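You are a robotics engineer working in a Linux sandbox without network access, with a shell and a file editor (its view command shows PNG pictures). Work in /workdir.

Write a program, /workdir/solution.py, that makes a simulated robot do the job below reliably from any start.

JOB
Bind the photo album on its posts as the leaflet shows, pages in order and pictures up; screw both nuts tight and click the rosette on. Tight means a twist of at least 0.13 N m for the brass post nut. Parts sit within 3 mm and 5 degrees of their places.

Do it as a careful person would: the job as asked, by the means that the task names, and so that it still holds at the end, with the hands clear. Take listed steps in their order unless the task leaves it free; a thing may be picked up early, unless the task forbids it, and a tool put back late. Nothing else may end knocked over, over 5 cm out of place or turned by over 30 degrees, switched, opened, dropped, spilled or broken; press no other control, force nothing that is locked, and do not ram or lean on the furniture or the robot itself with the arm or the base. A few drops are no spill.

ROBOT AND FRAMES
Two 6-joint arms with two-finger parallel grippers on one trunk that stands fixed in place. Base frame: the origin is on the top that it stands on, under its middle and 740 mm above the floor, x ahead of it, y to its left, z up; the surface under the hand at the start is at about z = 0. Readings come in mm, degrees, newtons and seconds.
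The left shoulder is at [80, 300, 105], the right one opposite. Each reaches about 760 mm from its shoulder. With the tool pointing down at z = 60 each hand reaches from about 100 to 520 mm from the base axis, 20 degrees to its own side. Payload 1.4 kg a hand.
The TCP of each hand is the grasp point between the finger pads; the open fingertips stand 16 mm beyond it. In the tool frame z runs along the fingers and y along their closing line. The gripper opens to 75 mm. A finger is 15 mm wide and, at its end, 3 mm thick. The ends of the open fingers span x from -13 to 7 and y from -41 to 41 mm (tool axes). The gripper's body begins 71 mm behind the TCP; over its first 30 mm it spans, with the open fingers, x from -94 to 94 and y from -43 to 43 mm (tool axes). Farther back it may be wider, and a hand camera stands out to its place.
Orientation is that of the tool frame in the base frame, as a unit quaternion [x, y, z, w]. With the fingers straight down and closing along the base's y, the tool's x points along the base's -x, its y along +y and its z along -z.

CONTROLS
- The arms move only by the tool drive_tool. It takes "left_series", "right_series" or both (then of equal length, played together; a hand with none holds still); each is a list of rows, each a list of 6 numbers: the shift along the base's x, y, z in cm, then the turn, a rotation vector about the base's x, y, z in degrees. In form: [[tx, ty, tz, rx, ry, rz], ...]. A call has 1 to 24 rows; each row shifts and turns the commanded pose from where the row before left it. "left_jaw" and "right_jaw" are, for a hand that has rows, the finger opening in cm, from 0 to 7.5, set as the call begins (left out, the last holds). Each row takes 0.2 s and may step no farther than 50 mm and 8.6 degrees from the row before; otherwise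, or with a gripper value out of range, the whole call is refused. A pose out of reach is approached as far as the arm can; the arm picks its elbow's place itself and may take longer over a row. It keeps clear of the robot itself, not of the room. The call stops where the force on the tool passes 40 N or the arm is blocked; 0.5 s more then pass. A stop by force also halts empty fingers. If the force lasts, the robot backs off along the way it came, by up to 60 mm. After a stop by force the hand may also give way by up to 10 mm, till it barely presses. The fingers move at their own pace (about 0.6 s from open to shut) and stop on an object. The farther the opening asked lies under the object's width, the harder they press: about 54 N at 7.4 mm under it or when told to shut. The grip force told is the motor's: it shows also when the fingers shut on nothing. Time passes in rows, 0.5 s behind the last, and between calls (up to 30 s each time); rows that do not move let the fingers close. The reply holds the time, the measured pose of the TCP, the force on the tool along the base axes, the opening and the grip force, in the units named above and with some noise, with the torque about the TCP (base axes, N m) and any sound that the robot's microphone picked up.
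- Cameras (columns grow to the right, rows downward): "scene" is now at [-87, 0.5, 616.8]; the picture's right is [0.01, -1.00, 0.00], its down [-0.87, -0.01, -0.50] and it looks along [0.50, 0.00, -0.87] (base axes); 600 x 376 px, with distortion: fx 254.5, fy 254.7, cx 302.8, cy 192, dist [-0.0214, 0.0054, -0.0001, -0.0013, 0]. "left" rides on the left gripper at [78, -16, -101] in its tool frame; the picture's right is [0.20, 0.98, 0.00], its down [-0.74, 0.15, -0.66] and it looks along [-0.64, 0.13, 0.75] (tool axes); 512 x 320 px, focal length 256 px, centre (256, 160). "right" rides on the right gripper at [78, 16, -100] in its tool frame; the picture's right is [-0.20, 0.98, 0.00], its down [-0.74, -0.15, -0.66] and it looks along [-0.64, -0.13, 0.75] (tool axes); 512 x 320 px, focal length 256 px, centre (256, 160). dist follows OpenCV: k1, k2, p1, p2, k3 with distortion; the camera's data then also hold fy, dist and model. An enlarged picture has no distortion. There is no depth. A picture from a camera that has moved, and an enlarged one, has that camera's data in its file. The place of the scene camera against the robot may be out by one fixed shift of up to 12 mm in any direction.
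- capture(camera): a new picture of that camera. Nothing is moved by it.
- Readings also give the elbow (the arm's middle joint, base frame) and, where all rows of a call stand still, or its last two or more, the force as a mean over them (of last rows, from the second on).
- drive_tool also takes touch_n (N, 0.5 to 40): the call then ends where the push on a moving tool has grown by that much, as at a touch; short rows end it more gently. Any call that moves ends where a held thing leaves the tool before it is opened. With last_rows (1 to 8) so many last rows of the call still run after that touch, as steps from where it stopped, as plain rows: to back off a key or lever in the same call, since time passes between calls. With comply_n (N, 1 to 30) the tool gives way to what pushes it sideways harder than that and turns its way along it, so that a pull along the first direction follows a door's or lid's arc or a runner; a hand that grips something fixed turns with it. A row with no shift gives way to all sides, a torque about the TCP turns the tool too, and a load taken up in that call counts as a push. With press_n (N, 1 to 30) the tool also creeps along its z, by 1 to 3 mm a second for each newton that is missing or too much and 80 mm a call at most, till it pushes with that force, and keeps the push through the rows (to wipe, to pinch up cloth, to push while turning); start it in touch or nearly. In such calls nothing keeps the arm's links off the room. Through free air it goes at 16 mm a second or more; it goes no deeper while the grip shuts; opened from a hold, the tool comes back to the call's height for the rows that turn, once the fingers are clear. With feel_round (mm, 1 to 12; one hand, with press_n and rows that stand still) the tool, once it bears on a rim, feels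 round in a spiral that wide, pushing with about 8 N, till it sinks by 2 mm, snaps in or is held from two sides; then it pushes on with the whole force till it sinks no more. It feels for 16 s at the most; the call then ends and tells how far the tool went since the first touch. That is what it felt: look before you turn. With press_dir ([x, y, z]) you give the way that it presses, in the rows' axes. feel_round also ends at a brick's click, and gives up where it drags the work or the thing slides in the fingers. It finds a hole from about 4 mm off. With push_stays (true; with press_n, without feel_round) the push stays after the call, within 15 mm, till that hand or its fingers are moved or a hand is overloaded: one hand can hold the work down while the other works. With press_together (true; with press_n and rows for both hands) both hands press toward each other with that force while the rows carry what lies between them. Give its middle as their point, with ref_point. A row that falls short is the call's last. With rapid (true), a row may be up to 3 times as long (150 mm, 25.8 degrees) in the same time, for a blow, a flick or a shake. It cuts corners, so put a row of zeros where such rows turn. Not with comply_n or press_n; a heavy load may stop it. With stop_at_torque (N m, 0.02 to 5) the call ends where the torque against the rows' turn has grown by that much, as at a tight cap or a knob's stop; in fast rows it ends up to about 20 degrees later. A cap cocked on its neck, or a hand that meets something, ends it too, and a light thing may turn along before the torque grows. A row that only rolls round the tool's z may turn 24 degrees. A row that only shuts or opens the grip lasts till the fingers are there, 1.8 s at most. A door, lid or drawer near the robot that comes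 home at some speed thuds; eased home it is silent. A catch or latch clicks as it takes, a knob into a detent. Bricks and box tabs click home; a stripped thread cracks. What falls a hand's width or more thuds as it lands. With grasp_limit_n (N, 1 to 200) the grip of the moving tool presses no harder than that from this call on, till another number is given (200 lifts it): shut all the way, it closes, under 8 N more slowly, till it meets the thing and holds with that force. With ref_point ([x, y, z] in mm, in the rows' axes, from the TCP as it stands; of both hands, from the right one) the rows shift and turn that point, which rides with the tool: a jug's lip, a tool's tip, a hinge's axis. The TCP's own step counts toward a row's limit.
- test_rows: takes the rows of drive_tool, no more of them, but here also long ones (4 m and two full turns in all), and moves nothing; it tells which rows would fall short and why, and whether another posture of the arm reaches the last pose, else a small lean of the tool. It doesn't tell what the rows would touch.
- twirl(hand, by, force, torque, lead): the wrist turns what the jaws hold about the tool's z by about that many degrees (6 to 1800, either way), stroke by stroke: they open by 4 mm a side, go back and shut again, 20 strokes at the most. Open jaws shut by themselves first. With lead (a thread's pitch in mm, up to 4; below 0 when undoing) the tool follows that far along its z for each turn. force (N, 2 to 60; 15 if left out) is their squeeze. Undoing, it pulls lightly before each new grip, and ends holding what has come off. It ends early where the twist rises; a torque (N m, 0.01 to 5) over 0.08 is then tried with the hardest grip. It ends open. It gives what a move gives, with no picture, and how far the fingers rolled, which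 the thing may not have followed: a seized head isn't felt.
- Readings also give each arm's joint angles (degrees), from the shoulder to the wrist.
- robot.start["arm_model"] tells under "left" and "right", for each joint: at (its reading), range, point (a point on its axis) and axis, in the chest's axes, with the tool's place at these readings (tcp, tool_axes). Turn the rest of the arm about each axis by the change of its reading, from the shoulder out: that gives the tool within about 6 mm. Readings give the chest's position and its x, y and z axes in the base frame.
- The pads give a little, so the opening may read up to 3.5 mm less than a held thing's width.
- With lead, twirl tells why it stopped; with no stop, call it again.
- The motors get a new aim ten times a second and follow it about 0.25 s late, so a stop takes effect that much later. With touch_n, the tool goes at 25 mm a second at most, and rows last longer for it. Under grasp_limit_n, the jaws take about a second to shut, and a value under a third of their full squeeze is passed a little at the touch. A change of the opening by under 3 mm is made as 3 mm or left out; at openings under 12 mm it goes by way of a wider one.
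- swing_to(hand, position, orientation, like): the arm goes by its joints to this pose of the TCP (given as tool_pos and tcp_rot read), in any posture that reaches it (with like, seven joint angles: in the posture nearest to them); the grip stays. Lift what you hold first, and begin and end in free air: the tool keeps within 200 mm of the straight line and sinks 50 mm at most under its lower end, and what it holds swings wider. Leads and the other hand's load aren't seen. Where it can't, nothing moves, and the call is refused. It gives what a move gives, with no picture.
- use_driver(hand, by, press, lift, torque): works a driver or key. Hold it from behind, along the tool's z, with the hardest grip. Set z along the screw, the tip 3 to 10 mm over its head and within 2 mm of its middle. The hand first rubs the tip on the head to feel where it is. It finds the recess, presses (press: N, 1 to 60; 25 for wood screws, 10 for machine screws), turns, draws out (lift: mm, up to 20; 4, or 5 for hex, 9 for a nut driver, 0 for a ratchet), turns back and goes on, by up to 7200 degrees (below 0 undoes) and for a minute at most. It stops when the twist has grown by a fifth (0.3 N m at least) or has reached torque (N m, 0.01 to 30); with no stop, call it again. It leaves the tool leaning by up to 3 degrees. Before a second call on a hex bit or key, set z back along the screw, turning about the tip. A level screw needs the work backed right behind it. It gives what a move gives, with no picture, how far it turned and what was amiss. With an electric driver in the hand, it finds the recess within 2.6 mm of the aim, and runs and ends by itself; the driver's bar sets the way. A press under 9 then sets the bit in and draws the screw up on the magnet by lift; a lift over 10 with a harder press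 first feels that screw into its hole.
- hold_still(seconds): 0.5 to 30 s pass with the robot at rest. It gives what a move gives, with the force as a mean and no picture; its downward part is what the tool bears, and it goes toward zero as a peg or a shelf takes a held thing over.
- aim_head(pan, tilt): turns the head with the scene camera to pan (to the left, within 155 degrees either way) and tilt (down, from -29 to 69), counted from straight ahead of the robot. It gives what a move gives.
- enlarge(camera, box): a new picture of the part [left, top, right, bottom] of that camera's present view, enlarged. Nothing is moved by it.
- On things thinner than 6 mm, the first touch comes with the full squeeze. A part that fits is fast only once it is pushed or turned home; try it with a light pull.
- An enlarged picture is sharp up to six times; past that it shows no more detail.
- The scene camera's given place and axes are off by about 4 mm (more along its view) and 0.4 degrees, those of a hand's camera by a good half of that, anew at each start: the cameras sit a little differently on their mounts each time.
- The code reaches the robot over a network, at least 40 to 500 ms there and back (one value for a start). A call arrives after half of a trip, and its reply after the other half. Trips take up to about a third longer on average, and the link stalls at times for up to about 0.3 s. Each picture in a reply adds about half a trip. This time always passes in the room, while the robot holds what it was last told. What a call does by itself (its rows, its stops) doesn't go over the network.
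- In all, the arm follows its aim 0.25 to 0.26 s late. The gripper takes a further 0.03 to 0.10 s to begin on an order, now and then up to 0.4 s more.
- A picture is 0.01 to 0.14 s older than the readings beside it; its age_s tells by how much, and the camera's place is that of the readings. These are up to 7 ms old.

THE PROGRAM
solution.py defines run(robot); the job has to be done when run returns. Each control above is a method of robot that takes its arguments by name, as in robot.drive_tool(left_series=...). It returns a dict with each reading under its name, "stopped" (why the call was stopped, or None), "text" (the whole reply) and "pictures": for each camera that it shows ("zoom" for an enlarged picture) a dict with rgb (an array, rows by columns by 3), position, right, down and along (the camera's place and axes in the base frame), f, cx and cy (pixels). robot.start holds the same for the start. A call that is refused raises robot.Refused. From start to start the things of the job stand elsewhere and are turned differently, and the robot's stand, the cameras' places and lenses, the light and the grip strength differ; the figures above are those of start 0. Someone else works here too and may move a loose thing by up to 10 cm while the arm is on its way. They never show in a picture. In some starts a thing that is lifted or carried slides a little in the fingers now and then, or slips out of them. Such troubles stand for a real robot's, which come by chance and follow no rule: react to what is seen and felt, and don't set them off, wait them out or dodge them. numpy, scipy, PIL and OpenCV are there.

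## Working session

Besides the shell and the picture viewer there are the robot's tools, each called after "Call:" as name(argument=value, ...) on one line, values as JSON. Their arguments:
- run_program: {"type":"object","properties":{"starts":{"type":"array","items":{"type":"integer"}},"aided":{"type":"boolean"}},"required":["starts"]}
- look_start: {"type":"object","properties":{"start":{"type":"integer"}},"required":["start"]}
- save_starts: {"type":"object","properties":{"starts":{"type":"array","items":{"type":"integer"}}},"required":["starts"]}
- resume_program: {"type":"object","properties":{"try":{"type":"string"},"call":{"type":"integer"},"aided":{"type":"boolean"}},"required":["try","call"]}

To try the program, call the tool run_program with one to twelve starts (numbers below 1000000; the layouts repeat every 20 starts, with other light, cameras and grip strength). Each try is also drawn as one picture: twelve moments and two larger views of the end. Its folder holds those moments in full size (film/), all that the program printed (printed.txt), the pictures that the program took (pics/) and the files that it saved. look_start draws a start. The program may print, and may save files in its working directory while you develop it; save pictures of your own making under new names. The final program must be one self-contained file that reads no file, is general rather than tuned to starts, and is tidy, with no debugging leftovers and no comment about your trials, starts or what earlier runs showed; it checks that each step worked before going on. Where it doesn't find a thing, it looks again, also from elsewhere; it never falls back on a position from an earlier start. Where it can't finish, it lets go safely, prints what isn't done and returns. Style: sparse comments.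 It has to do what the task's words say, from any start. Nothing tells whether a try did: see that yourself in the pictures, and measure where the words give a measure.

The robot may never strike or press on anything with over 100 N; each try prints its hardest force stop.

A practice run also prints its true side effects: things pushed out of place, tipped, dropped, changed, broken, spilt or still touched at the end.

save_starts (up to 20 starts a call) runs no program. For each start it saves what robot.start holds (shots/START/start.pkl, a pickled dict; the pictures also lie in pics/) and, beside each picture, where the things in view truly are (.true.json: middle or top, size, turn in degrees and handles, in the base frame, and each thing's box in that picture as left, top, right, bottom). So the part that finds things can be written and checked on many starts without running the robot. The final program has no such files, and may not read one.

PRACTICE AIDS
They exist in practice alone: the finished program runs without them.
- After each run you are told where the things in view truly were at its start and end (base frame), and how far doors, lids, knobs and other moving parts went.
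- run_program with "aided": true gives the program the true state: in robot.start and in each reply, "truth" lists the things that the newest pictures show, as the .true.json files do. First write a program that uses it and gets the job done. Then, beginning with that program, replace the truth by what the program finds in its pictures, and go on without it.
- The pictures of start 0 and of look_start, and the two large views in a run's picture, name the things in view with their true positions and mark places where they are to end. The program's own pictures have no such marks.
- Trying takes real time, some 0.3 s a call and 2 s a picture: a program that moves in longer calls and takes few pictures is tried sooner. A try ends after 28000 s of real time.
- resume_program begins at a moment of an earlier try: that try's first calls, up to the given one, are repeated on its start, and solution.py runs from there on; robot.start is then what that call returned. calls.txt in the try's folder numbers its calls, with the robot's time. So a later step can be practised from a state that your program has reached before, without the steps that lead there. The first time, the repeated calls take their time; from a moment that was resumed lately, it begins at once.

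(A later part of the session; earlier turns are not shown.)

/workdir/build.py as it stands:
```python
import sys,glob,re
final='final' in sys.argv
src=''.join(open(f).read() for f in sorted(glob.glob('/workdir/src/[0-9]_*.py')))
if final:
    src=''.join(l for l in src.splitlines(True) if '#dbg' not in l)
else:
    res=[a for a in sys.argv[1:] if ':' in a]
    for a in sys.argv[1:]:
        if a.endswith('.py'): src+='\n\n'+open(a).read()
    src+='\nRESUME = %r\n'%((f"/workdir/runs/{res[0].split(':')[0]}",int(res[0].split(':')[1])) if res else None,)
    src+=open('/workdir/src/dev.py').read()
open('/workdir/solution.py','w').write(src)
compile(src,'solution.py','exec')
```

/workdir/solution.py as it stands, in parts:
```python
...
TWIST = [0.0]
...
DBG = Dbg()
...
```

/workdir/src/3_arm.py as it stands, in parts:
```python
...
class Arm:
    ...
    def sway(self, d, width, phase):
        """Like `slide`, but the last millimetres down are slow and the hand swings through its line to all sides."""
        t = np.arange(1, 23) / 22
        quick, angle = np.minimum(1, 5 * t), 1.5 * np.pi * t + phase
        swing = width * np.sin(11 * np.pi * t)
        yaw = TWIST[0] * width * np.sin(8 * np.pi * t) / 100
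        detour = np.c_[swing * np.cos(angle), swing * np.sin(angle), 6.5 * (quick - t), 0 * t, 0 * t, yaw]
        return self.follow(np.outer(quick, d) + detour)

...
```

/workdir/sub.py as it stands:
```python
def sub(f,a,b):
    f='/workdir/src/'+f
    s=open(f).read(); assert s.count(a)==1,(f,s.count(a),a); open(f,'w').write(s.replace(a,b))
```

```bash
cd /workdir && cat src/7_fit.py
```

```text
SNUG, TIGHT, FIRM = 0.1, 0.13, 0.28
ENTERED = 1.8


class Binder(Handler):
    """Screws the nuts down and clicks the rosette on. Places 0 and 1 are the posts, place 2 is the stud."""

    def target(self, k):
        if k < 2:
            return carry(self.posts.T, (*POSTS[k], POST_TOP))
        return carry(self.stack[-1].T, (*STUD, thickness('cover') + STUD_HEIGHT))

    def over(self, k, yaw, height):
        """The upright tool pose that has the held part's underside that high over a post or the stud."""
        R = pointing(yaw)
        return shift(*(self.target(k) + height * UP - carry(R, self.hold[:3, 3]))) @ R

    def anchor(self, arm, others=()):
        """Corrects a hand's pose by its own view of the cover; gives the view, or None."""
        cover = self.stack[-1]
        view = arm.look(np.vstack([around(cover, 3), carry(arm.T, block((-25, 25), (-25, 25), (0, 25)))]))
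        for nut in self.fitted:
            view.hide(nut.points(), 2)
        clear = view.clear.copy()
        if arm.load:
            view.hide(Thing(arm.load.kind, arm.T @ self.hold).points(), 4)
        fit = Fit([view], [cover, *others], {view.camera: spread((3, 3, 2), 0.3)}, (5, 2, 1, 1))
        view.clear = clear
        DBG.log('   anchor', between(arm.T @ arm.seat(), view.camera.T) * DEG, fit.count())  #dbg
        if not fit.holds(hits=45, share=0.27):
            return None
        arm.fix = view.camera.T @ inv(arm.T @ arm.seat()) @ arm.fix
        return view

    def askew(self, views, thing, hits):
        """Whether the held part's outlines fit much better if it is tipped in the fingers."""
        for azimuth in range(0, 360, 60):
            trial = round_part(thing.kind, middle(thing), (spin(z=azimuth) @ spin(y=20))[:3, 2])
            if Fit(views, [trial], {trial: spread(2, 6)}).count()[0] > 1.4 * max(hits, 30) and lean(trial.T) > 12:
                return True
        return False

    def fit_held(self, views, thing, reach):
        """Fits the held part; if that goes badly, also from other depths in the first view."""
        first, ray, found = thing.T, unit(middle(thing) - views[0].camera.p), []
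        for depth in (0, -4, 4, -8):
            thing.T = shift(*ray * depth) @ first
            fit = Fit(views, [thing], {thing: spread(2, 2 if thing.kind == 'nut' else 0.3)}, (reach, 2, 1, 1))
            found.append((fit.count()[0], thing.T, fit))
            if fit.holds(share=0.45):
                break
        _, thing.T, fit = max(found, key=lambda f: f[0])
        return fit

    def track_round(self, arm, thing, k):
        """Measures the held part against the album with both hands' cameras."""
        for reach in (2.5, 4, 6):
            own, point = self.anchor(arm), self.target(k)
            thing.T = arm.T @ self.hold
            if own is not None:
                side = self.from_side(arm, np.vstack([around(thing, 12), point]))
                side.hide(point + lathe([(3, 0), (3, -12)], n=8), 1)
                fit = self.fit_held([own, side], thing, reach)
                DBG.log('   track', between(arm.T @ self.hold, thing.T) * DEG, fit.count(thing, own), fit.count(thing, side), 'in hand', carry(inv(arm.T), middle(thing)), 'miss', thing.p - point, 'lean', lean(thing.T), arm.force)  #dbg
                if not fit.holds(share=0.45) and self.askew([own, side], thing, fit.count()[0]):
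                    raise Trouble(f'the {thing.kind} is askew in the fingers')
                if all(fit.holds(thing, view, 8, 0.25) for view in (own, side)):
                    self.hold = inv(arm.T) @ thing.T
                    return thing.p - point
            arm.rest()
        raise Trouble(f'the {thing.kind} is not seen in the fingers')

    def aside(self, arm, yaw):
        """A pose to wait at, out of the watching cameras' way."""
        T = shift(*self.target(2)[:2] + (0, 170 * arm.sign), HOVER)
        poses = [arm.within_reach(T @ pointing(yaw + a)) for a in (0, 20, 40, 60)]
        return max(poses, key=lambda P: min(2.5, arm.room(arm.solve(P))))

    def put_on(self, arm, thing, k, depth):
        """Lines the held part up over a post or the stud and slides it on that far; where it catches, it sways.
        Once it has entered it is not lifted again, as the album would come along."""
        yaw = max((-105, -90, -120, -135, -75),
                  key=lambda a: min(4, *(arm.room(arm.solve(self.over(k, a, h))) for h in (0, 16))))
        arm.travel(self.aside(arm, yaw))
        self.watch(self.other(arm))
        self.sight_posts(arm)
        arm.travel(hover(self.over(k, yaw, 0)))
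        self.placer, aim, catches = arm, np.inf, 0
        for i in range(25):
            miss = self.track_round(arm, thing, k)
            off, z, lag = np.linalg.norm(miss[:2]), miss[2], max(0, arm.T[2, 3] - aim)
            caught, on, last = lag > 2, z < -ENTERED, i == 24 or catches > 7
            DBG.log('   lag', lag, 'CAUGHT' * int(caught))  #dbg
            if z < -depth or (on and last):
                return
            if last:
                break
            push = on or (z < 4 and off < (2 if z < 1 else 0.7 + 0.04 * i))
            goal, gain = self.over(k, yaw, min(z, 1) - 3.5 - caught if push else 2.5), 0.5 if push else 0.8
            d = between(arm.T, goal) * [gain, gain, 1, 1, 1, 0] + np.r_[0, 0, lag * caught, 0, 0, 0]
            aim, catches = goal[2, 3] if push else np.inf, catches + caught
            if push and caught:
                arm.sway(d, 1.8, catches)
            else:
                arm.slide(d, pace=4)
        raise Trouble(f'the {thing.kind} does not go on')

    def at_post(self, arm, k, yaw):
        """The tool pose that has the pads on a nut on post k, leaning outward if the arm's reach asks for that."""
        top = self.target(k)
        across = np.cross(unit((top - arm.pivots[0]) * [1, 1, 0]), UP)
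        for angle in np.radians(np.arange(0, 10, 0.5)):
            T = pose(top, turn(across * angle)) @ pointing(yaw) @ shift(2, 0, -11.5 if k < 2 else -14)
            if arm.room(arm.solve(T)) > 2.5:
                break
        return T

    def arc(self, arm, k, end, step):
        start = end + (heading(arm.T) - end) % 360 - 180
        start -= 360 * round((start - arm.bearing(self.target(k))) / 360)
        return [self.at_post(arm, k, yaw) for yaw in np.linspace(start, end, int(abs(end - start) / step) + 2)]

    def depth(self, arm, thing, k):
        """How far a part's underside is below the tip of its post or stud, gauged by the cover; 0 if it isn't there."""
        tip = self.target(k)
        view = self.from_side(arm, tip + block(*[(-25, 25)] * 3))
        view.camera, clear = Thing('camera', self.eye.T), view.clear.copy()
        for j in range(k + 1):
            view.hide(self.target(j) + lathe([(16, -11), (16, 12)]))
        Fit([view], [self.stack[-1]], {view.camera: spread((3, 3, 0.05), 0.01)}, (4, 2, 1))
        DBG.log('   slid', view.camera.p - self.eye.p)  #dbg
        view.clear = clear
        play, across = spread((0.3, 0.3, 3), 0.2), unit(np.cross(UP, tip - view.camera.p))
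        play[:3, :3] += 4 * np.outer(across, across)
        found = []
        for down in (3, 5.5, 8, 10.5):
            thing.T = pose(tip - down * UP, thing.T[:3, :3])
            found.append((Fit([view], [thing], {thing: play}, (5, 2, 1)).count(), thing.T))
        (hits, share), thing.T = max(found, key=lambda f: f[0])
        DBG.log('depth', thing.p - tip, (hits, share), [f[0][0] for f in found], DBG.truth(self.robot, thing.kind))  #dbg
        return (tip[2] - thing.p[2]) * (hits >= 20 and share >= 0.27)

    def regrip(self, arm, nut, k, yaw, squeeze, look=False):
        arm.trace(self.arc(arm, k, yaw, 23), rapid=True)
        for _ in range(2):
            if look:
                self.anchor(arm, [nut])
            if apart(arm.T, self.at_post(arm, k, yaw))[0] > 1.5:
                arm.move(self.at_post(arm, k, yaw), within=1.5)
            arm.jaw(0, grasp_limit_n=squeeze)
            DBG.log('regrip', between(self.at_post(arm, k, yaw), arm.T) * DEG, arm.gap, arm.force)  #dbg
            if abs(arm.gap + 1 - 2 * RADIUS['nut']) < 3:
                return
            arm.jaw(40)
            look = True
        raise Trouble('the fingers do not find the nut on its post')

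    def wind(self, arm, k, yaw, torque, drop):
        """Turns the gripped nut clockwise to that yaw or till the twist reaches the torque, and lets go."""
        fast = torque <= SNUG
        poses = self.arc(arm, k, yaw, 15 if fast else 3)
        poses = [shift(z=-drop * i / len(poses)) @ T for i, T in enumerate(poses)]
        stop = arm.trace(poses, catch_up=False, rapid=fast, stop_at_torque=torque)['stopped'] or ''
        DBG.log('wind', torque, stop[:60], heading(arm.T) % 360 - 180, between(poses[-1], arm.T)[:3], arm.gap, arm.force, arm.twist)  #dbg
        arm.jaw(40)
        return stop

    def tighten(self, arm, nut, k):
        """Short pulls under the hardest grip, till two of them meet the torque. A weak grip slips before FIRM."""
        ahead, met = arm.bearing(self.target(k)), 0
        for torque in (FIRM,) * 5 + (TIGHT + 0.05,) * 3:
            self.regrip(arm, nut, k, ahead + 70, 200, True)
            met += 'torque' in self.wind(arm, k, ahead + 40, torque, 0)
            if met == 2:
                return True
        return False

    def screw(self, arm, nut, k):
        """Runs a nut down in long strokes under a light grip and tightens it."""
        ahead, drop = arm.bearing(self.target(k)), 1.0
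        arm.jaw(40)
        for stroke in range(32):
            self.regrip(arm, nut, k, ahead + 95, 25, stroke == 0)
            if self.wind(arm, k, ahead - 95, SNUG, drop) and self.tighten(arm, nut, k):
                break
            if stroke % 3 == 2:
                drop = 3.0 if 0 < self.depth(arm, nut, k) < 7 else 1.0
        else:
            raise Trouble('a nut does not come tight')
        arm.move(arm.within_reach(shift(z=24) @ arm.T))
        if self.depth(arm, nut, k) < 9:
            raise Trouble('a nut is tight but not down on the cover')

    def resume(self, arm, kind, k):
        """The part that an earlier go has left on a post or the stud, with the open fingers round it; or None."""
        yaw = arm.bearing(self.target(k)) - 60
        arm.travel(self.aside(arm, yaw), 45)
        self.watch(self.other(arm))
        self.sight_posts(arm)
        thing = Thing(kind, np.eye(4))
        if self.depth(arm, thing, k) < (2 if k < 2 else 4):
            return None
        T = self.at_post(arm, k, yaw)
        arm.travel(arm.above(T))
        self.anchor(arm, [thing])
        arm.move(T, within=1.5)
        return thing

    def mount(self, kind, k):
        """Gets a round part on its post or stud with the nearer arm, and leaves the hand there."""
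        arm = self.nearer(self.posts)
        thing = self.resume(arm, kind, k) if self.placer and not arm.load else None
        if thing is None:
            thing = arm.load or self.fetch(kind, arm)
            DBG.save(self)  #dbg
            self.put_on(arm, thing, k, 5 if k < 2 else 3.5)
        return arm, thing

    def fit_nut(self, k):
        arm, nut = self.mount('nut', k)
        self.screw(arm, nut, k)
        self.fitted.append(nut)

    def click_on(self):
        """Presses the rosette on its stud a little harder each time, till it snaps."""
        arm, rosette = self.mount('rosette', 2)
        if not (arm.load or arm.grip(rosette, 2 * RADIUS['rosette'])):
            raise Trouble('the fingers do not find the rosette on its stud')
        aim = arm.T[2, 3]
        for _ in range(16):
            reply, aim = arm.slide(np.r_[0, 0, -2, 0, 0, 0], pace=2), aim - 2
            DBG.log('press', arm.T[:3, 3], lean(arm.T), arm.force)  #dbg
            snapped = 'snap' in str(reply.get('heard'))
            if snapped or reply['stopped'] or arm.force[2] > 34:
                break
        if not reply['stopped']:
            arm.slide(np.r_[0, 0, max(0, arm.T[2, 3] - aim - 3), 0, 0, 0], pace=4)
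        arm.release()
        arm.slide(np.r_[0, 0, 25, 0, 0, 0])
        if self.depth(arm, rosette, 2) < (4.5 if snapped else 6.1):
            raise Trouble('the rosette has not clicked on')
        self.fitted.append(rosette)

    def engaged(self, arm):
        """Whether the part in a hand is on the posts or the stud, so that a pull would lift the album."""
        if not arm.load:
            return False
        thing = Thing(arm.load.kind, arm.T @ self.hold)
        miss = self.misses(thing) if thing.kind in LEAFLET else thing.p[None] - self.target(len(self.fitted))
        return np.linalg.norm(miss[:, :2], axis=1).max() < 4 and miss[:, 2].max() < -ENTERED

    def lift_clear(self, arm):
        arm.rest()
        if self.engaged(arm) or (not arm.load and arm.gap < 60):
            arm.release()
        arm.rise()

    def fold_away(self, arm):
        if arm.load:
            arm.put_back()
            self.placer = None
        arm.park()

    def recover(self, keep):
        """Gets both hands clear. Unless it is to be kept for another go, a held part goes back to where it lay."""
        album = self.posts.p if self.posts else 0
        arms = sorted(self.arms, key=lambda a: (bool(a.load), -np.linalg.norm(a.T[:3, 3] - album)))
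        for action, arm in product((self.lift_clear, self.fold_away), arms):
            try:
                if action == self.lift_clear or not (keep and arm.load):
                    action(arm)
            except Exception as trouble:
                print(f'While clearing the {arm.side} hand: {trouble}.')

    def work(self):
        steps = [('finding the album', self.survey), ('finding the small parts', self.scan)]
        steps += [(f'calibrating the {arm.side} arm', self.calibrate, arm) for arm in self.arms]
        steps += [(f'the {kind} part', self.add, kind) for kind in LEAFLET]
        steps += [('the first nut', self.fit_nut, 0), ('the second nut', self.fit_nut, 1)]
        steps += [('the rosette', self.click_on)]
        failures = 0
        while self.done < len(steps) and failures < 6:
            DBG.save(self)  #dbg
            name, step, *arguments = steps[self.done]
            try:
                step(*arguments)
                self.done, failures, self.disturbed, self.placer = self.done + 1, 0, False, None
            except Exception as trouble:
                print(f'Trouble with {name}: {trouble}.')
                DBG.log('TROUBLE', traceback.format_exc()[-600:])  #dbg
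                failures, self.disturbed = failures + 1, True
                self.recover(keep=failures % 2)
        self.recover(keep=False)
        undone = ', '.join(step[0] for step in steps[self.done:])
        print(f'Not done: {undone}.' if undone else 'The album is bound.')
```

```bash
cd /workdir && python3 - <<'E'
from sub import sub
sub('3_arm.py', "yaw = TWIST[0] * width * np.sin(8 * np.pi * t) / 100", "yaw = width * np.sin(8 * np.pi * t) / 100")
sub('3_arm.py', '"""Like `slide`, but the last millimetres down are slow and the hand swings through its line to all sides."""', '"""Like `slide`, but the last millimetres down are slow and the hand swings and twists about its line."""')
E
python3 build.py final; python3 /tmp/lint.py; grep -c "DBG\|TWIST" solution.py; wc -l solution.py; cp solution.py /tmp/final_074.py; rm -rf /tmp/src_bak16; cp -r src /tmp/src_bak16; diff /tmp/final_070.py solution.py
```

```text
unused def run
2015 lines; >120: 0 >130: 0 max 120 docstrings 115 comments 1
[]
0
2015 solution.py
853c853
<         """Like `slide`, but the last millimetres down are slow and the hand swings through its line to all sides."""
---
>         """Like `slide`, but the last millimetres down are slow and the hand swings and twists about its line."""
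857c857,858
<         detour = np.c_[swing * np.cos(angle), swing * np.sin(angle), 6.5 * (quick - t), np.zeros((22, 3))]
---
>         yaw = width * np.sin(8 * np.pi * t) / 100
>         detour = np.c_[swing * np.cos(angle), swing * np.sin(angle), 6.5 * (quick - t), 0 * t, 0 * t, yaw]
1248c1249,1250
<     def stereo(self, holder, points):
---
>     def from_side(self, holder, points):
>         """A view from the other hand. A resting arm creeps, and a little farther than its motors read."""
1250,1254c1252,1262
<         views = [self.head.look(points), watcher.look(points, 6)]
<         views[1].camera = self.eye
<         for view in views:
<             holder.mask(view)
<         return views
---
>         before = watcher.T @ watcher.seat()
>         view = watcher.look(points, 6)
>         self.eye.T = nudge(self.eye.T, 1.2 * between(before, view.camera.T))
>         view.camera = self.eye
>         holder.mask(view)
>         return view
> 
>     def stereo(self, holder, points):
>         above = self.head.look(points)
>         holder.mask(above)
>         return [above, self.from_side(holder, points)]
1320c1328
<         """Measures the held part with both watching cameras, and corrects the hand's pose by it."""
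---
>         """Measures the held part with both watching cameras. A shift is put down to the arm, a turn to the grip."""
1327c1335,1336
<                 arm.fix = thing.T @ inv(arm.T @ self.hold) @ arm.fix
---
>                 arm.fix = shift(*between(arm.T @ self.hold, thing.T)[:3]) @ arm.fix
>                 self.hold = inv(arm.T) @ thing.T
1348c1357
<             lag = 0 if aim is None or z.min() > POST_TOP + 0.5 else z.mean() - aim
---
>             lag = 0 if aim is None or z.min() > POST_TOP + 0.5 else max(z.mean(), z.max() - 1) - aim
1364c1373
<                 height = z.mean() if on else POST_TOP + (6 if off > 2 or z.max() > POST_TOP + 10 else 2.5)
---
>                 height = z.max() if on else POST_TOP + (6 if off > 2 or z.max() > POST_TOP + 10 else 2.5)
1750,1755d1758
<         return view
< 
<     def from_side(self, arm, points):
<         view = self.other(arm).look(points, 6)
<         view.camera = self.eye
<         arm.mask(view)
```

Call:
run_program(starts=[360,361,362,364,365,367,370,371,372,374,377,378])

```text
start 360: the program ran to its end; ended at 1230 s after 993 calls; force stops 0; side effects: none; picture: runs/074_start360/film.png
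truly, at the start (base frame, mm): blue album page middle [341.0, 282.0, 23.0], turned -90.0 degrees; brown spacer strip middle [255.0, -108.0, 21.0], turned -90.0 degrees; yellow album page middle [515.0, -108.0, 23.0], turned -90.0 degrees; brown spacer strip middle [305.0, -108.0, 21.0], turned -90.0 degrees; pink album page middle [515.0, 282.0, 23.0], turned -90.0 degrees; brown spacer strip middle [355.0, -108.0, 21.0], turned -90.0 degrees; green album page middle [254.0, 282.0, 23.0], turned -90.0 degrees; brown spacer strip middle [455.0, 87.0, 21.0], turned -90.0 degrees; orange album page middle [428.0, -108.0, 23.0], turned -90.0 degrees; brown spacer strip middle [505.0, 87.0, 21.0], turned -90.0 degrees; teal front cover middle [428.0, 282.0, 24.0], turned -90.0 degrees; brass post nut middle [187.0, 244.0, 10.0], turned -90.0 degrees; brass post nut middle [143.0, 143.0, 7.0], turned 139.0 degrees; red rosette stud middle [239.0, 66.0, 15.0], turned -153.0 degrees; letter e block middle [418.0, -282.0, 21.0], turned -93.0 degrees; heart block middle [344.0, -282.0, 21.0], turned -89.0 degrees
truly, at the end (base frame, mm): blue album page middle [350.0, 88.0, 17.0], turned -90.0 degrees; yellow album page middle [350.0, 88.0, 24.0], turned -90.0 degrees; pink album page middle [350.0, 87.0, 31.0], turned -90.0 degrees; green album page middle [350.0, 89.0, 38.0], turned -90.0 degrees; brown spacer strip middle [370.0, 89.0, 40.0], turned -90.0 degrees; orange album page middle [350.0, 89.0, 45.0], turned -90.0 degrees; brown spacer strip middle [370.0, 88.0, 47.0], turned -90.0 degrees; teal front cover middle [350.0, 88.0, 54.0], turned -90.0 degrees; brass post nut middle [370.0, 138.0, 61.0], turned -169.0 degrees; brass post nut middle [370.0,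 38.0, 61.0], turned 34.0 degrees; red rosette stud middle [342.0, 88.0, 60.0], turned 45.0 degrees; letter o block middle [270.0, -357.0, 21.0], turned -96.0 degrees; red ribbon spool middle [254.0, 439.0, 32.0], turned 0.0 degrees; letter t block middle [344.0, -357.0, 21.0], turned -87.0 degrees; letter k block middle [270.0, -282.0, 21.0], turned -85.0 degrees; pink ribbon spool middle [254.0, 495.0, 32.0], turned 0.0 degrees
The album is bound.

start 361: the program ran to its end; ended at 1169 s after 998 calls; force stops 0; side effects: none; picture: runs/074_start361/film.png
truly, at the start (base frame, mm): blue album page middle [341.0, 282.0, 23.0], turned -90.0 degrees; brown spacer strip middle [255.0, -108.0, 21.0], turned -90.0 degrees; yellow album page middle [515.0, -108.0, 23.0], turned -90.0 degrees; brown spacer strip middle [305.0, -108.0, 21.0], turned -90.0 degrees; pink album page middle [515.0, 282.0, 23.0], turned -90.0 degrees; brown spacer strip middle [355.0, -108.0, 21.0], turned -90.0 degrees; green album page middle [254.0, 282.0, 23.0], turned -90.0 degrees; brown spacer strip middle [455.0, 87.0, 21.0], turned -90.0 degrees; orange album page middle [428.0, -108.0, 23.0], turned -90.0 degrees; brown spacer strip middle [505.0, 87.0, 21.0], turned -90.0 degrees; teal front cover middle [428.0, 282.0, 24.0], turned -90.0 degrees; brass post nut middle [417.0, 146.0, 16.0], turned 123.0 degrees; brass post nut middle [406.0, 42.0, 16.0], turned -19.0 degrees; red rosette stud middle [162.0, -58.0, 6.0], turned -163.0 degrees; letter e block middle [418.0, -282.0, 21.0], turned -93.0 degrees; heart block middle [344.0, -282.0, 21.0], turned -89.0 degrees
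truly, at the end (base frame, mm): blue album page middle [350.0, 88.0, 17.0], turned -91.0 degrees; yellow album page middle [351.0, 88.0, 24.0], turned -90.0 degrees; pink album page middle [351.0, 88.0, 31.0], turned -91.0 degrees; green album page middle [350.0, 88.0, 38.0], turned -90.0 degrees; brown spacer strip middle [370.0, 88.0, 40.0], turned -91.0 degrees; orange album page middle [350.0, 89.0, 45.0], turned -90.0 degrees; brown spacer strip middle [370.0, 88.0, 47.0], turned -90.0 degrees; teal front cover middle [350.0, 87.0, 54.0], turned -90.0 degrees; brass post nut middle [371.0, 138.0, 61.0], turned -120.0 degrees; brass post nut middle [370.0, 38.0, 61.0], turned -149.0 degrees; red rosette stud middle [342.0, 88.0, 60.0], turned 73.0 degrees; letter o block middle [270.0, -357.0, 21.0], turned -96.0 degrees; red ribbon spool middle [254.0, 439.0, 32.0], turned 0.0 degrees; letter t block middle [344.0, -357.0, 21.0], turned -87.0 degrees; letter k block middle [270.0, -282.0, 21.0], turned -85.0 degrees; pink ribbon spool middle [254.0, 495.0, 32.0], turned 0.0 degrees
The album is bound.

start 362: the program ran to its end; ended at 1444 s after 942 calls; force stops 0; side effects: none; picture: runs/074_start362/film.png
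truly, at the start (base frame, mm): blue album page middle [341.0, 282.0, 23.0], turned -90.0 degrees; brown spacer strip middle [255.0, -108.0, 21.0], turned -90.0 degrees; yellow album page middle [515.0, -108.0, 23.0], turned -90.0 degrees; brown spacer strip middle [305.0, -108.0, 21.0], turned -90.0 degrees; pink album page middle [515.0, 282.0, 23.0], turned -90.0 degrees; brown spacer strip middle [355.0, -108.0, 21.0], turned -90.0 degrees; green album page middle [254.0, 282.0, 23.0], turned -90.0 degrees; brown spacer strip middle [455.0, 87.0, 21.0], turned -90.0 degrees; orange album page middle [428.0, -108.0, 23.0], turned -90.0 degrees; brown spacer strip middle [505.0, 87.0, 21.0], turned -90.0 degrees; teal front cover middle [428.0, 282.0, 24.0], turned -90.0 degrees; brass post nut middle [136.0, 124.0, 7.0], turned -26.0 degrees; brass post nut middle [273.0, 5.0, 16.0], turned 86.0 degrees; red rosette stud middle [217.0, 64.0, 15.0], turned 91.0 degrees; letter e block middle [418.0, -282.0, 21.0], turned -93.0 degrees; heart block middle [344.0, -282.0, 21.0], turned -89.0 degrees
truly, at the end (base frame, mm): blue album page middle [350.0, 87.0, 17.0], turned -91.0 degrees; yellow album page middle [351.0, 88.0, 24.0], turned -90.0 degrees; pink album page middle [351.0, 88.0, 31.0], turned -90.0 degrees; green album page middle [349.0, 89.0, 38.0], turned -90.0 degrees; brown spacer strip middle [370.0, 87.0, 40.0], turned -90.0 degrees; orange album page middle [350.0, 87.0, 45.0], turned -90.0 degrees; brown spacer strip middle [370.0, 88.0, 47.0], turned -90.0 degrees; teal front cover middle [350.0, 88.0, 54.0], turned -90.0 degrees; brass post nut middle [370.0, 38.0, 61.0], turned -118.0 degrees; brass post nut middle [370.0, 138.0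, 61.0], turned 79.0 degrees; red rosette stud middle [342.0, 88.0, 60.0], turned 133.0 degrees; letter o block middle [270.0, -357.0, 21.0], turned -96.0 degrees; red ribbon spool middle [254.0, 439.0, 32.0], turned 0.0 degrees; letter t block middle [344.0, -357.0, 21.0], turned -87.0 degrees; letter k block middle [270.0, -282.0, 21.0], turned -85.0 degrees; pink ribbon spool middle [254.0, 495.0, 32.0], turned 0.0 degrees
The album is bound.

start 364: the program ran to its end; ended at 1417 s after 946 calls; force stops 0; side effects: none; picture: runs/074_start364/film.png
truly, at the start (base frame, mm): blue album page middle [341.0, 282.0, 23.0], turned -90.0 degrees; brown spacer strip middle [255.0, -108.0, 21.0], turned -90.0 degrees; yellow album page middle [515.0, -108.0, 23.0], turned -90.0 degrees; brown spacer strip middle [305.0, -108.0, 21.0], turned -90.0 degrees; pink album page middle [515.0, 282.0, 23.0], turned -90.0 degrees; brown spacer strip middle [355.0, -108.0, 21.0], turned -90.0 degrees; green album page middle [254.0, 282.0, 23.0], turned -90.0 degrees; brown spacer strip middle [455.0, 87.0, 21.0], turned -90.0 degrees; orange album page middle [428.0, -108.0, 23.0], turned -90.0 degrees; brown spacer strip middle [505.0, 87.0, 21.0], turned -90.0 degrees; teal front cover middle [428.0, 282.0, 24.0], turned -90.0 degrees; brass post nut middle [139.0, -68.0, 7.0], turned -41.0 degrees; brass post nut middle [202.0, -13.0, 16.0], turned 118.0 degrees; red rosette stud middle [195.0, 83.0, 13.0], turned 104.0 degrees; letter e block middle [418.0, -282.0, 21.0], turned -93.0 degrees; heart block middle [344.0, -282.0, 21.0], turned -89.0 degrees
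truly, at the end (base frame, mm): blue album page middle [350.0, 88.0, 17.0], turned -90.0 degrees; yellow album page middle [351.0, 87.0, 24.0], turned -90.0 degrees; pink album page middle [351.0, 88.0, 31.0], turned -90.0 degrees; green album page middle [351.0, 88.0, 38.0], turned -90.0 degrees; brown spacer strip middle [370.0, 87.0, 40.0], turned -90.0 degrees; orange album page middle [350.0, 88.0, 45.0], turned -90.0 degrees; brown spacer strip middle [370.0, 88.0, 47.0], turned -90.0 degrees; teal front cover middle [351.0, 88.0, 54.0], turned -90.0 degrees; brass post nut middle [370.0, 38.0, 61.0], turned 151.0 degrees; brass post nut middle [370.0, 138.0, 61.0], turned 126.0 degrees; red rosette stud middle [343.0, 88.0, 60.0], turned 167.0 degrees; letter o block middle [270.0, -357.0, 21.0], turned -96.0 degrees; red ribbon spool middle [254.0, 439.0, 32.0], turned 0.0 degrees; letter t block middle [344.0, -357.0, 21.0], turned -87.0 degrees; letter k block middle [270.0, -282.0, 21.0], turned -85.0 degrees; pink ribbon spool middle [254.0, 495.0, 32.0], turned 0.0 degrees
Trouble with the rosette: the left arm was stopped on its way: stopped in row 8 (left hand): the held thing left the tool; the commanded pose is now the measured one.
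Trouble with the rosette: the rosette part slipped out of the fingers.
The album is bound.

start 365: the program ran to its end; ended at 1098 s after 932 calls; force stops 0; side effects: none; picture: runs/074_start365/film.png
truly, at the start (base frame, mm): blue album page middle [341.0, 282.0, 23.0], turned -90.0 degrees; brown spacer strip middle [255.0, -108.0, 21.0], turned -90.0 degrees; yellow album page middle [515.0, -108.0, 23.0], turned -90.0 degrees; brown spacer strip middle [305.0, -108.0, 21.0], turned -90.0 degrees; pink album page middle [515.0, 282.0, 23.0], turned -90.0 degrees; brown spacer strip middle [355.0, -108.0, 21.0], turned -90.0 degrees; green album page middle [254.0, 282.0, 23.0], turned -90.0 degrees; brown spacer strip middle [455.0, 87.0, 21.0], turned -90.0 degrees; orange album page middle [428.0, -108.0, 23.0], turned -90.0 degrees; brown spacer strip middle [505.0, 87.0, 21.0], turned -90.0 degrees; teal front cover middle [428.0, 282.0, 24.0], turned -90.0 degrees; brass post nut middle [123.0, -18.0, 7.0], turned 163.0 degrees; brass post nut middle [147.0, 60.0, 7.0], turned 19.0 degrees; red rosette stud middle [236.0, 22.0, 15.0], turned 78.0 degrees; letter e block middle [418.0, -282.0, 21.0], turned -93.0 degrees; heart block middle [344.0, -282.0, 21.0], turned -89.0 degrees
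truly, at the end (base frame, mm): blue album page middle [351.0, 87.0, 17.0], turned -90.0 degrees; yellow album page middle [351.0, 88.0, 24.0], turned -90.0 degrees; pink album page middle [350.0, 87.0, 31.0], turned -90.0 degrees; green album page middle [350.0, 88.0, 38.0], turned -90.0 degrees; brown spacer strip middle [370.0, 88.0, 40.0], turned -90.0 degrees; orange album page middle [350.0, 88.0, 45.0], turned -90.0 degrees; brown spacer strip middle [370.0, 89.0, 47.0], turned -90.0 degrees; teal front cover middle [350.0, 88.0, 54.0], turned -90.0 degrees; brass post nut middle [370.0, 38.0, 61.0], turned -16.0 degrees; brass post nut middle [371.0, 138.0, 61.0], turned 9.0 degrees; red rosette stud middle [342.0, 88.0, 60.0], turned -79.0 degrees; letter o block middle [270.0, -357.0, 21.0], turned -96.0 degrees; red ribbon spool middle [254.0, 439.0, 32.0], turned 0.0 degrees; letter t block middle [344.0, -357.0, 21.0], turned -87.0 degrees; letter k block middle [270.0, -282.0, 21.0], turned -85.0 degrees; pink ribbon spool middle [254.0, 495.0, 32.0], turned 0.0 degrees
The album is bound.

start 367: the program ran to its end; ended at 1148 s after 895 calls; force stops 0; side effects: none; picture: runs/074_start367/film.png
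truly, at the start (base frame, mm): blue album page middle [341.0, 282.0, 23.0], turned -90.0 degrees; brown spacer strip middle [255.0, -108.0, 21.0], turned -90.0 degrees; yellow album page middle [515.0, -108.0, 23.0], turned -90.0 degrees; brown spacer strip middle [305.0, -108.0, 21.0], turned -90.0 degrees; pink album page middle [515.0, 282.0, 23.0], turned -90.0 degrees; brown spacer strip middle [355.0, -108.0, 21.0], turned -90.0 degrees; green album page middle [254.0, 282.0, 23.0], turned -90.0 degrees; brown spacer strip middle [455.0, 87.0, 21.0], turned -90.0 degrees; orange album page middle [428.0, -108.0, 23.0], turned -90.0 degrees; brown spacer strip middle [505.0, 87.0, 21.0], turned -90.0 degrees; teal front cover middle [428.0, 282.0, 24.0], turned -90.0 degrees; brass post nut middle [233.0, 161.0, 16.0], turned 57.0 degrees; brass post nut middle [102.0, 176.0, 7.0], turned 30.0 degrees; red rosette stud middle [116.0, 55.0, 6.0], turned -49.0 degrees; letter e block middle [418.0, -282.0, 21.0], turned -93.0 degrees; heart block middle [344.0, -282.0, 21.0], turned -89.0 degrees
truly, at the end (base frame, mm): blue album page middle [350.0, 87.0, 17.0], turned -91.0 degrees; yellow album page middle [350.0, 87.0, 24.0], turned -91.0 degrees; pink album page middle [350.0, 87.0, 31.0], turned -90.0 degrees; green album page middle [350.0, 88.0, 38.0], turned -90.0 degrees; brown spacer strip middle [370.0, 88.0, 40.0], turned -90.0 degrees; orange album page middle [350.0, 88.0, 45.0], turned -90.0 degrees; brown spacer strip middle [370.0, 88.0, 47.0], turned -90.0 degrees; teal front cover middle [350.0, 88.0, 54.0], turned -90.0 degrees; brass post nut middle [370.0, 138.0, 61.0], turned -88.0 degrees; brass post nut middle [369.0, 38.0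, 61.0], turned -87.0 degrees; red rosette stud middle [342.0, 88.0, 60.0], turned -136.0 degrees; letter o block middle [270.0, -357.0, 21.0], turned -96.0 degrees; red ribbon spool middle [254.0, 439.0, 32.0], turned 0.0 degrees; letter t block middle [344.0, -357.0, 21.0], turned -87.0 degrees; letter k block middle [270.0, -282.0, 21.0], turned -85.0 degrees; pink ribbon spool middle [254.0, 495.0, 32.0], turned 0.0 degrees
The album is bound.

start 370: the program ran to its end; ended at 1167 s after 974 calls; force stops 0; side effects: none; picture: runs/074_start370/film.png
truly, at the start (base frame, mm): blue album page middle [341.0, 482.0, 23.0], turned -90.0 degrees; brown spacer strip middle [255.0, 92.0, 21.0], turned -90.0 degrees; yellow album page middle [515.0, 92.0, 23.0], turned -90.0 degrees; brown spacer strip middle [305.0, 92.0, 21.0], turned -90.0 degrees; pink album page middle [515.0, 482.0, 23.0], turned -90.0 degrees; brown spacer strip middle [355.0, 92.0, 21.0], turned -90.0 degrees; green album page middle [254.0, 482.0, 23.0], turned -90.0 degrees; brown spacer strip middle [455.0, 287.0, 21.0], turned -90.0 degrees; orange album page middle [428.0, 92.0, 23.0], turned -90.0 degrees; brown spacer strip middle [505.0, 287.0, 21.0], turned -90.0 degrees; teal front cover middle [428.0, 482.0, 24.0], turned -90.0 degrees; brass post nut middle [74.0, 446.0, 7.0], turned -21.0 degrees; brass post nut middle [298.0, 345.0, 16.0], turned -178.0 degrees; red rosette stud middle [291.0, 289.0, 15.0], turned 30.0 degrees; iron chase middle [350.0, -317.0, 17.0], turned -90.0 degrees; green project board middle [380.0, -317.0, 9.0], turned -90.0 degrees
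truly, at the end (base frame, mm): blue album page middle [351.0, 288.0, 17.0], turned -91.0 degrees; yellow album page middle [350.0, 288.0, 24.0], turned -90.0 degrees; pink album page middle [350.0, 288.0, 31.0], turned -90.0 degrees; green album page middle [350.0, 288.0, 38.0], turned -90.0 degrees; brown spacer strip middle [370.0, 288.0, 40.0], turned -90.0 degrees; orange album page middle [350.0, 288.0, 45.0], turned -90.0 degrees; brown spacer strip middle [370.0, 288.0, 47.0], turned -90.0 degrees; teal front cover middle [351.0, 289.0, 54.0], turned -91.0 degrees; brass post nut middle [371.0, 338.0, 61.0], turned 77.0 degrees; brass post nut middle [370.0, 238.0, 61.0], turned 20.0 degrees; red rosette stud middle [343.0, 289.0, 60.0], turned -78.0 degrees; iron chase middle [350.0, -317.0, 17.0], turned -90.0 degrees; teal back cover middle [350.0, 288.0, 37.0], turned -90.0 degrees; green project board middle [380.0, -317.0, 9.0], turned -90.0 degrees; grey project board middle [380.0, 287.0, 10.0], turned -90.0 degrees; wooden spacing bar middle [485.0, -317.0, 23.0], turned -90.0 degrees
Trouble with the second nut: the nut part slipped out of the fingers.
The album is bound.

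start 371: the program ran to its end; ended at 1326 s after 970 calls; force stops 0; side effects: none; picture: runs/074_start371/film.png
truly, at the start (base frame, mm): blue album page middle [341.0, 282.0, 23.0], turned -90.0 degrees; brown spacer strip middle [255.0, -108.0, 21.0], turned -90.0 degrees; yellow album page middle [515.0, -108.0, 23.0], turned -90.0 degrees; brown spacer strip middle [305.0, -108.0, 21.0], turned -90.0 degrees; pink album page middle [515.0, 282.0, 23.0], turned -90.0 degrees; brown spacer strip middle [355.0, -108.0, 21.0], turned -90.0 degrees; green album page middle [254.0, 282.0, 23.0], turned -90.0 degrees; brown spacer strip middle [455.0, 87.0, 21.0], turned -90.0 degrees; orange album page middle [428.0, -108.0, 23.0], turned -90.0 degrees; brown spacer strip middle [505.0, 87.0, 21.0], turned -90.0 degrees; teal front cover middle [428.0, 282.0, 24.0], turned -90.0 degrees; brass post nut middle [187.0, -126.0, 10.0], turned 91.0 degrees; brass post nut middle [277.0, 97.0, 16.0], turned -40.0 degrees; red rosette stud middle [410.0, 146.0, 15.0], turned -8.0 degrees; letter e block middle [418.0, -282.0, 21.0], turned -93.0 degrees; heart block middle [344.0, -282.0, 21.0], turned -89.0 degrees
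truly, at the end (base frame, mm): blue album page middle [350.0, 87.0, 17.0], turned -90.0 degrees; yellow album page middle [350.0, 88.0, 24.0], turned -91.0 degrees; pink album page middle [350.0, 88.0, 31.0], turned -91.0 degrees; green album page middle [350.0, 89.0, 38.0], turned -91.0 degrees; brown spacer strip middle [369.0, 88.0, 40.0], turned -90.0 degrees; orange album page middle [350.0, 89.0, 45.0], turned -90.0 degrees; brown spacer strip middle [370.0, 88.0, 47.0], turned -90.0 degrees; teal front cover middle [350.0, 88.0, 54.0], turned -90.0 degrees; brass post nut middle [370.0, 138.0, 61.0], turned 68.0 degrees; brass post nut middle [370.0, 38.0, 61.0], turned -45.0 degrees; red rosette stud middle [342.0, 88.0, 60.0], turned -134.0 degrees; letter o block middle [270.0, -357.0, 21.0], turned -96.0 degrees; red ribbon spool middle [254.0, 439.0, 32.0], turned 0.0 degrees; letter t block middle [344.0, -357.0, 21.0], turned -87.0 degrees; letter k block middle [270.0, -282.0, 21.0], turned -85.0 degrees; pink ribbon spool middle [254.0, 495.0, 32.0], turned 0.0 degrees
The album is bound.

start 372: the program ran to its end; ended at 1041 s after 896 calls; force stops 0; side effects: none; picture: runs/074_start372/film.png
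truly, at the start (base frame, mm): blue album page middle [341.0, 282.0, 23.0], turned -90.0 degrees; brown spacer strip middle [255.0, -108.0, 21.0], turned -90.0 degrees; yellow album page middle [515.0, -108.0, 23.0], turned -90.0 degrees; brown spacer strip middle [305.0, -108.0, 21.0], turned -90.0 degrees; pink album page middle [515.0, 282.0, 23.0], turned -90.0 degrees; brown spacer strip middle [355.0, -108.0, 21.0], turned -90.0 degrees; green album page middle [254.0, 282.0, 23.0], turned -90.0 degrees; brown spacer strip middle [455.0, 87.0, 21.0], turned -90.0 degrees; orange album page middle [428.0, -108.0, 23.0], turned -90.0 degrees; brown spacer strip middle [505.0, 87.0, 21.0], turned -90.0 degrees; teal front cover middle [428.0, 282.0, 24.0], turned -90.0 degrees; brass post nut middle [206.0, -13.0, 16.0], turned 26.0 degrees; brass post nut middle [204.0, -148.0, 16.0], turned -167.0 degrees; red rosette stud middle [192.0, 183.0, 12.0], turned -130.0 degrees; letter e block middle [418.0, -282.0, 21.0], turned -93.0 degrees; heart block middle [344.0, -282.0, 21.0], turned -89.0 degrees
truly, at the end (base frame, mm): blue album page middle [350.0, 88.0, 17.0], turned -90.0 degrees; yellow album page middle [350.0, 88.0, 24.0], turned -91.0 degrees; pink album page middle [350.0, 88.0, 31.0], turned -90.0 degrees; green album page middle [350.0, 88.0, 38.0], turned -91.0 degrees; brown spacer strip middle [370.0, 88.0, 40.0], turned -90.0 degrees; orange album page middle [350.0, 88.0, 45.0], turned -90.0 degrees; brown spacer strip middle [370.0, 88.0, 47.0], turned -90.0 degrees; teal front cover middle [350.0, 88.0, 54.0], turned -90.0 degrees; brass post nut middle [371.0, 138.0, 61.0], turned -179.0 degrees; brass post nut middle [370.0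, 38.0, 61.0], turned -5.0 degrees; red rosette stud middle [342.0, 88.0, 60.0], turned -44.0 degrees; letter o block middle [270.0, -357.0, 21.0], turned -96.0 degrees; red ribbon spool middle [254.0, 439.0, 32.0], turned 0.0 degrees; letter t block middle [344.0, -357.0, 21.0], turned -87.0 degrees; letter k block middle [270.0, -282.0, 21.0], turned -85.0 degrees; pink ribbon spool middle [254.0, 495.0, 32.0], turned 0.0 degrees
The album is bound.

start 374: the program ran to its end; ended at 1255 s after 1014 calls; force stops 0; side effects: none; picture: runs/074_start374/film.png
truly, at the start (base frame, mm): blue album page middle [341.0, 332.0, 23.0], turned -90.0 degrees; brown spacer strip middle [255.0, -58.0, 21.0], turned -90.0 degrees; yellow album page middle [515.0, -58.0, 23.0], turned -90.0 degrees; brown spacer strip middle [305.0, -58.0, 21.0], turned -90.0 degrees; pink album page middle [515.0, 332.0, 23.0], turned -90.0 degrees; brown spacer strip middle [355.0, -58.0, 21.0], turned -90.0 degrees; green album page middle [254.0, 332.0, 23.0], turned -90.0 degrees; brown spacer strip middle [455.0, 137.0, 21.0], turned -90.0 degrees; orange album page middle [428.0, -58.0, 23.0], turned -90.0 degrees; brown spacer strip middle [505.0, 137.0, 21.0], turned -90.0 degrees; teal front cover middle [428.0, 332.0, 24.0], turned -90.0 degrees; brass post nut middle [168.0, 292.0, 7.0], turned 41.0 degrees; brass post nut middle [250.0, 234.0, 16.0], turned -1.0 degrees; red rosette stud middle [115.0, 108.0, 6.0], turned 70.0 degrees; letter w block middle [418.0, -307.0, 21.0], turned -91.0 degrees; letter t block middle [344.0, -307.0, 21.0], turned -87.0 degrees
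truly, at the end (base frame, mm): blue album page middle [351.0, 138.0, 17.0], turned -90.0 degrees; brown spacer strip middle [370.0, 138.0, 19.0], turned -90.0 degrees; yellow album page middle [351.0, 137.0, 24.0], turned -90.0 degrees; brown spacer strip middle [370.0, 138.0, 26.0], turned -90.0 degrees; pink album page middle [350.0, 137.0, 31.0], turned -90.0 degrees; brown spacer strip middle [370.0, 137.0, 33.0], turned -90.0 degrees; green album page middle [350.0, 138.0, 38.0], turned -90.0 degrees; brown spacer strip middle [370.0, 138.0, 40.0], turned -90.0 degrees; orange album page middle [350.0, 138.0, 45.0], turned -90.0 degrees; brown spacer strip middle [370.0, 138.0, 47.0], turned -90.0 degrees; teal front cover middle [350.0, 138.0, 54.0], turned -90.0 degrees; brass post nut middle [370.0, 88.0, 61.0], turned 61.0 degrees; brass post nut middle [370.0, 188.0, 61.0], turned -158.0 degrees; red rosette stud middle [342.0, 138.0, 60.0], turned 119.0 degrees; letter o block middle [270.0, -307.0, 21.0], turned -96.0 degrees; letter t block middle [344.0, -307.0, 21.0], turned -87.0 degrees
The album is bound.

start 377: the program ran to its end; ended at 1309 s after 964 calls; force stops 0; side effects: none; picture: runs/074_start377/film.png
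truly, at the start (base frame, mm): blue album page middle [341.0, 282.0, 23.0], turned -90.0 degrees; brown spacer strip middle [255.0, -108.0, 21.0], turned -90.0 degrees; yellow album page middle [515.0, -108.0, 23.0], turned -90.0 degrees; brown spacer strip middle [305.0, -108.0, 21.0], turned -90.0 degrees; pink album page middle [515.0, 282.0, 23.0], turned -90.0 degrees; brown spacer strip middle [355.0, -108.0, 21.0], turned -90.0 degrees; green album page middle [254.0, 282.0, 23.0], turned -90.0 degrees; brown spacer strip middle [455.0, 87.0, 21.0], turned -90.0 degrees; orange album page middle [428.0, -108.0, 23.0], turned -90.0 degrees; brown spacer strip middle [505.0, 87.0, 21.0], turned -90.0 degrees; teal front cover middle [428.0, 282.0, 24.0], turned -90.0 degrees; brass post nut middle [187.0, -99.0, 10.0], turned -88.0 degrees; brass post nut middle [406.0, 128.0, 16.0], turned 126.0 degrees; red rosette stud middle [144.0, 162.0, 6.0], turned 116.0 degrees; letter e block middle [418.0, -282.0, 21.0], turned -93.0 degrees; heart block middle [344.0, -282.0, 21.0], turned -89.0 degrees
truly, at the end (base frame, mm): blue album page middle [350.0, 87.0, 17.0], turned -91.0 degrees; yellow album page middle [350.0, 87.0, 24.0], turned -91.0 degrees; pink album page middle [350.0, 87.0, 31.0], turned -90.0 degrees; green album page middle [350.0, 88.0, 38.0], turned -90.0 degrees; brown spacer strip middle [370.0, 87.0, 40.0], turned -90.0 degrees; orange album page middle [350.0, 88.0, 45.0], turned -90.0 degrees; brown spacer strip middle [370.0, 87.0, 47.0], turned -90.0 degrees; teal front cover middle [350.0, 88.0, 54.0], turned -90.0 degrees; brass post nut middle [370.0, 38.0, 61.0], turned -136.0 degrees; brass post nut middle [371.0, 138.0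, 61.0], turned -66.0 degrees; red rosette stud middle [342.0, 88.0, 60.0], turned 71.0 degrees; letter o block middle [270.0, -357.0, 21.0], turned -96.0 degrees; red ribbon spool middle [254.0, 439.0, 32.0], turned 0.0 degrees; letter t block middle [344.0, -357.0, 21.0], turned -87.0 degrees; letter k block middle [270.0, -282.0, 21.0], turned -85.0 degrees; pink ribbon spool middle [254.0, 495.0, 32.0], turned 0.0 degrees
The album is bound.

start 378: the program ran to its end; ended at 1137 s after 991 calls; force stops 0; side effects: none; picture: runs/074_start378/film.png
truly, at the start (base frame, mm): blue album page middle [341.0, 382.0, 23.0], turned -90.0 degrees; brown spacer strip middle [255.0, -8.0, 21.0], turned -90.0 degrees; yellow album page middle [515.0, -8.0, 23.0], turned -90.0 degrees; brown spacer strip middle [305.0, -8.0, 21.0], turned -90.0 degrees; pink album page middle [515.0, 382.0, 23.0], turned -90.0 degrees; brown spacer strip middle [355.0, -8.0, 21.0], turned -90.0 degrees; green album page middle [254.0, 382.0, 23.0], turned -90.0 degrees; brown spacer strip middle [455.0, 187.0, 21.0], turned -90.0 degrees; orange album page middle [428.0, -8.0, 23.0], turned -90.0 degrees; brown spacer strip middle [505.0, 187.0, 21.0], turned -90.0 degrees; teal front cover middle [428.0, 382.0, 24.0], turned -90.0 degrees; brass post nut middle [150.0, 266.0, 7.0], turned -58.0 degrees; brass post nut middle [156.0, -12.0, 7.0], turned 51.0 degrees; letter w block middle [418.0, -257.0, 21.0], turned -91.0 degrees; letter t block middle [344.0, -257.0, 21.0], turned -87.0 degrees; letter n block middle [492.0, -257.0, 21.0], turned -95.0 degrees
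truly, at the end (base frame, mm): blue album page middle [350.0, 188.0, 17.0], turned -90.0 degrees; yellow album page middle [350.0, 188.0, 24.0], turned -90.0 degrees; pink album page middle [351.0, 187.0, 31.0], turned -90.0 degrees; green album page middle [350.0, 188.0, 38.0], turned -90.0 degrees; brown spacer strip middle [370.0, 188.0, 40.0], turned -90.0 degrees; orange album page middle [351.0, 188.0, 45.0], turned -90.0 degrees; brown spacer strip middle [371.0, 188.0, 47.0], turned -90.0 degrees; teal front cover middle [350.0, 187.0, 54.0], turned -90.0 degrees; brass post nut middle [370.0, 238.0, 61.0], turned 128.0 degrees; brass post nut middle [370.0, 138.0, 61.0], turned -133.0 degrees; red rosette stud middle [342.0, 187.0, 60.0], turned -138.0 degrees; iron chase middle [350.0, -417.0, 17.0], turned -90.0 degrees; letter o block middle [270.0, -257.0, 21.0], turned -96.0 degrees; green project board middle [380.0, -417.0, 9.0], turned -90.0 degrees; letter t block middle [344.0, -257.0, 21.0], turned -87.0 degrees; red ribbon spool middle [254.0, 539.0, 32.0], turned 0.0 degrees
The album is bound.
```

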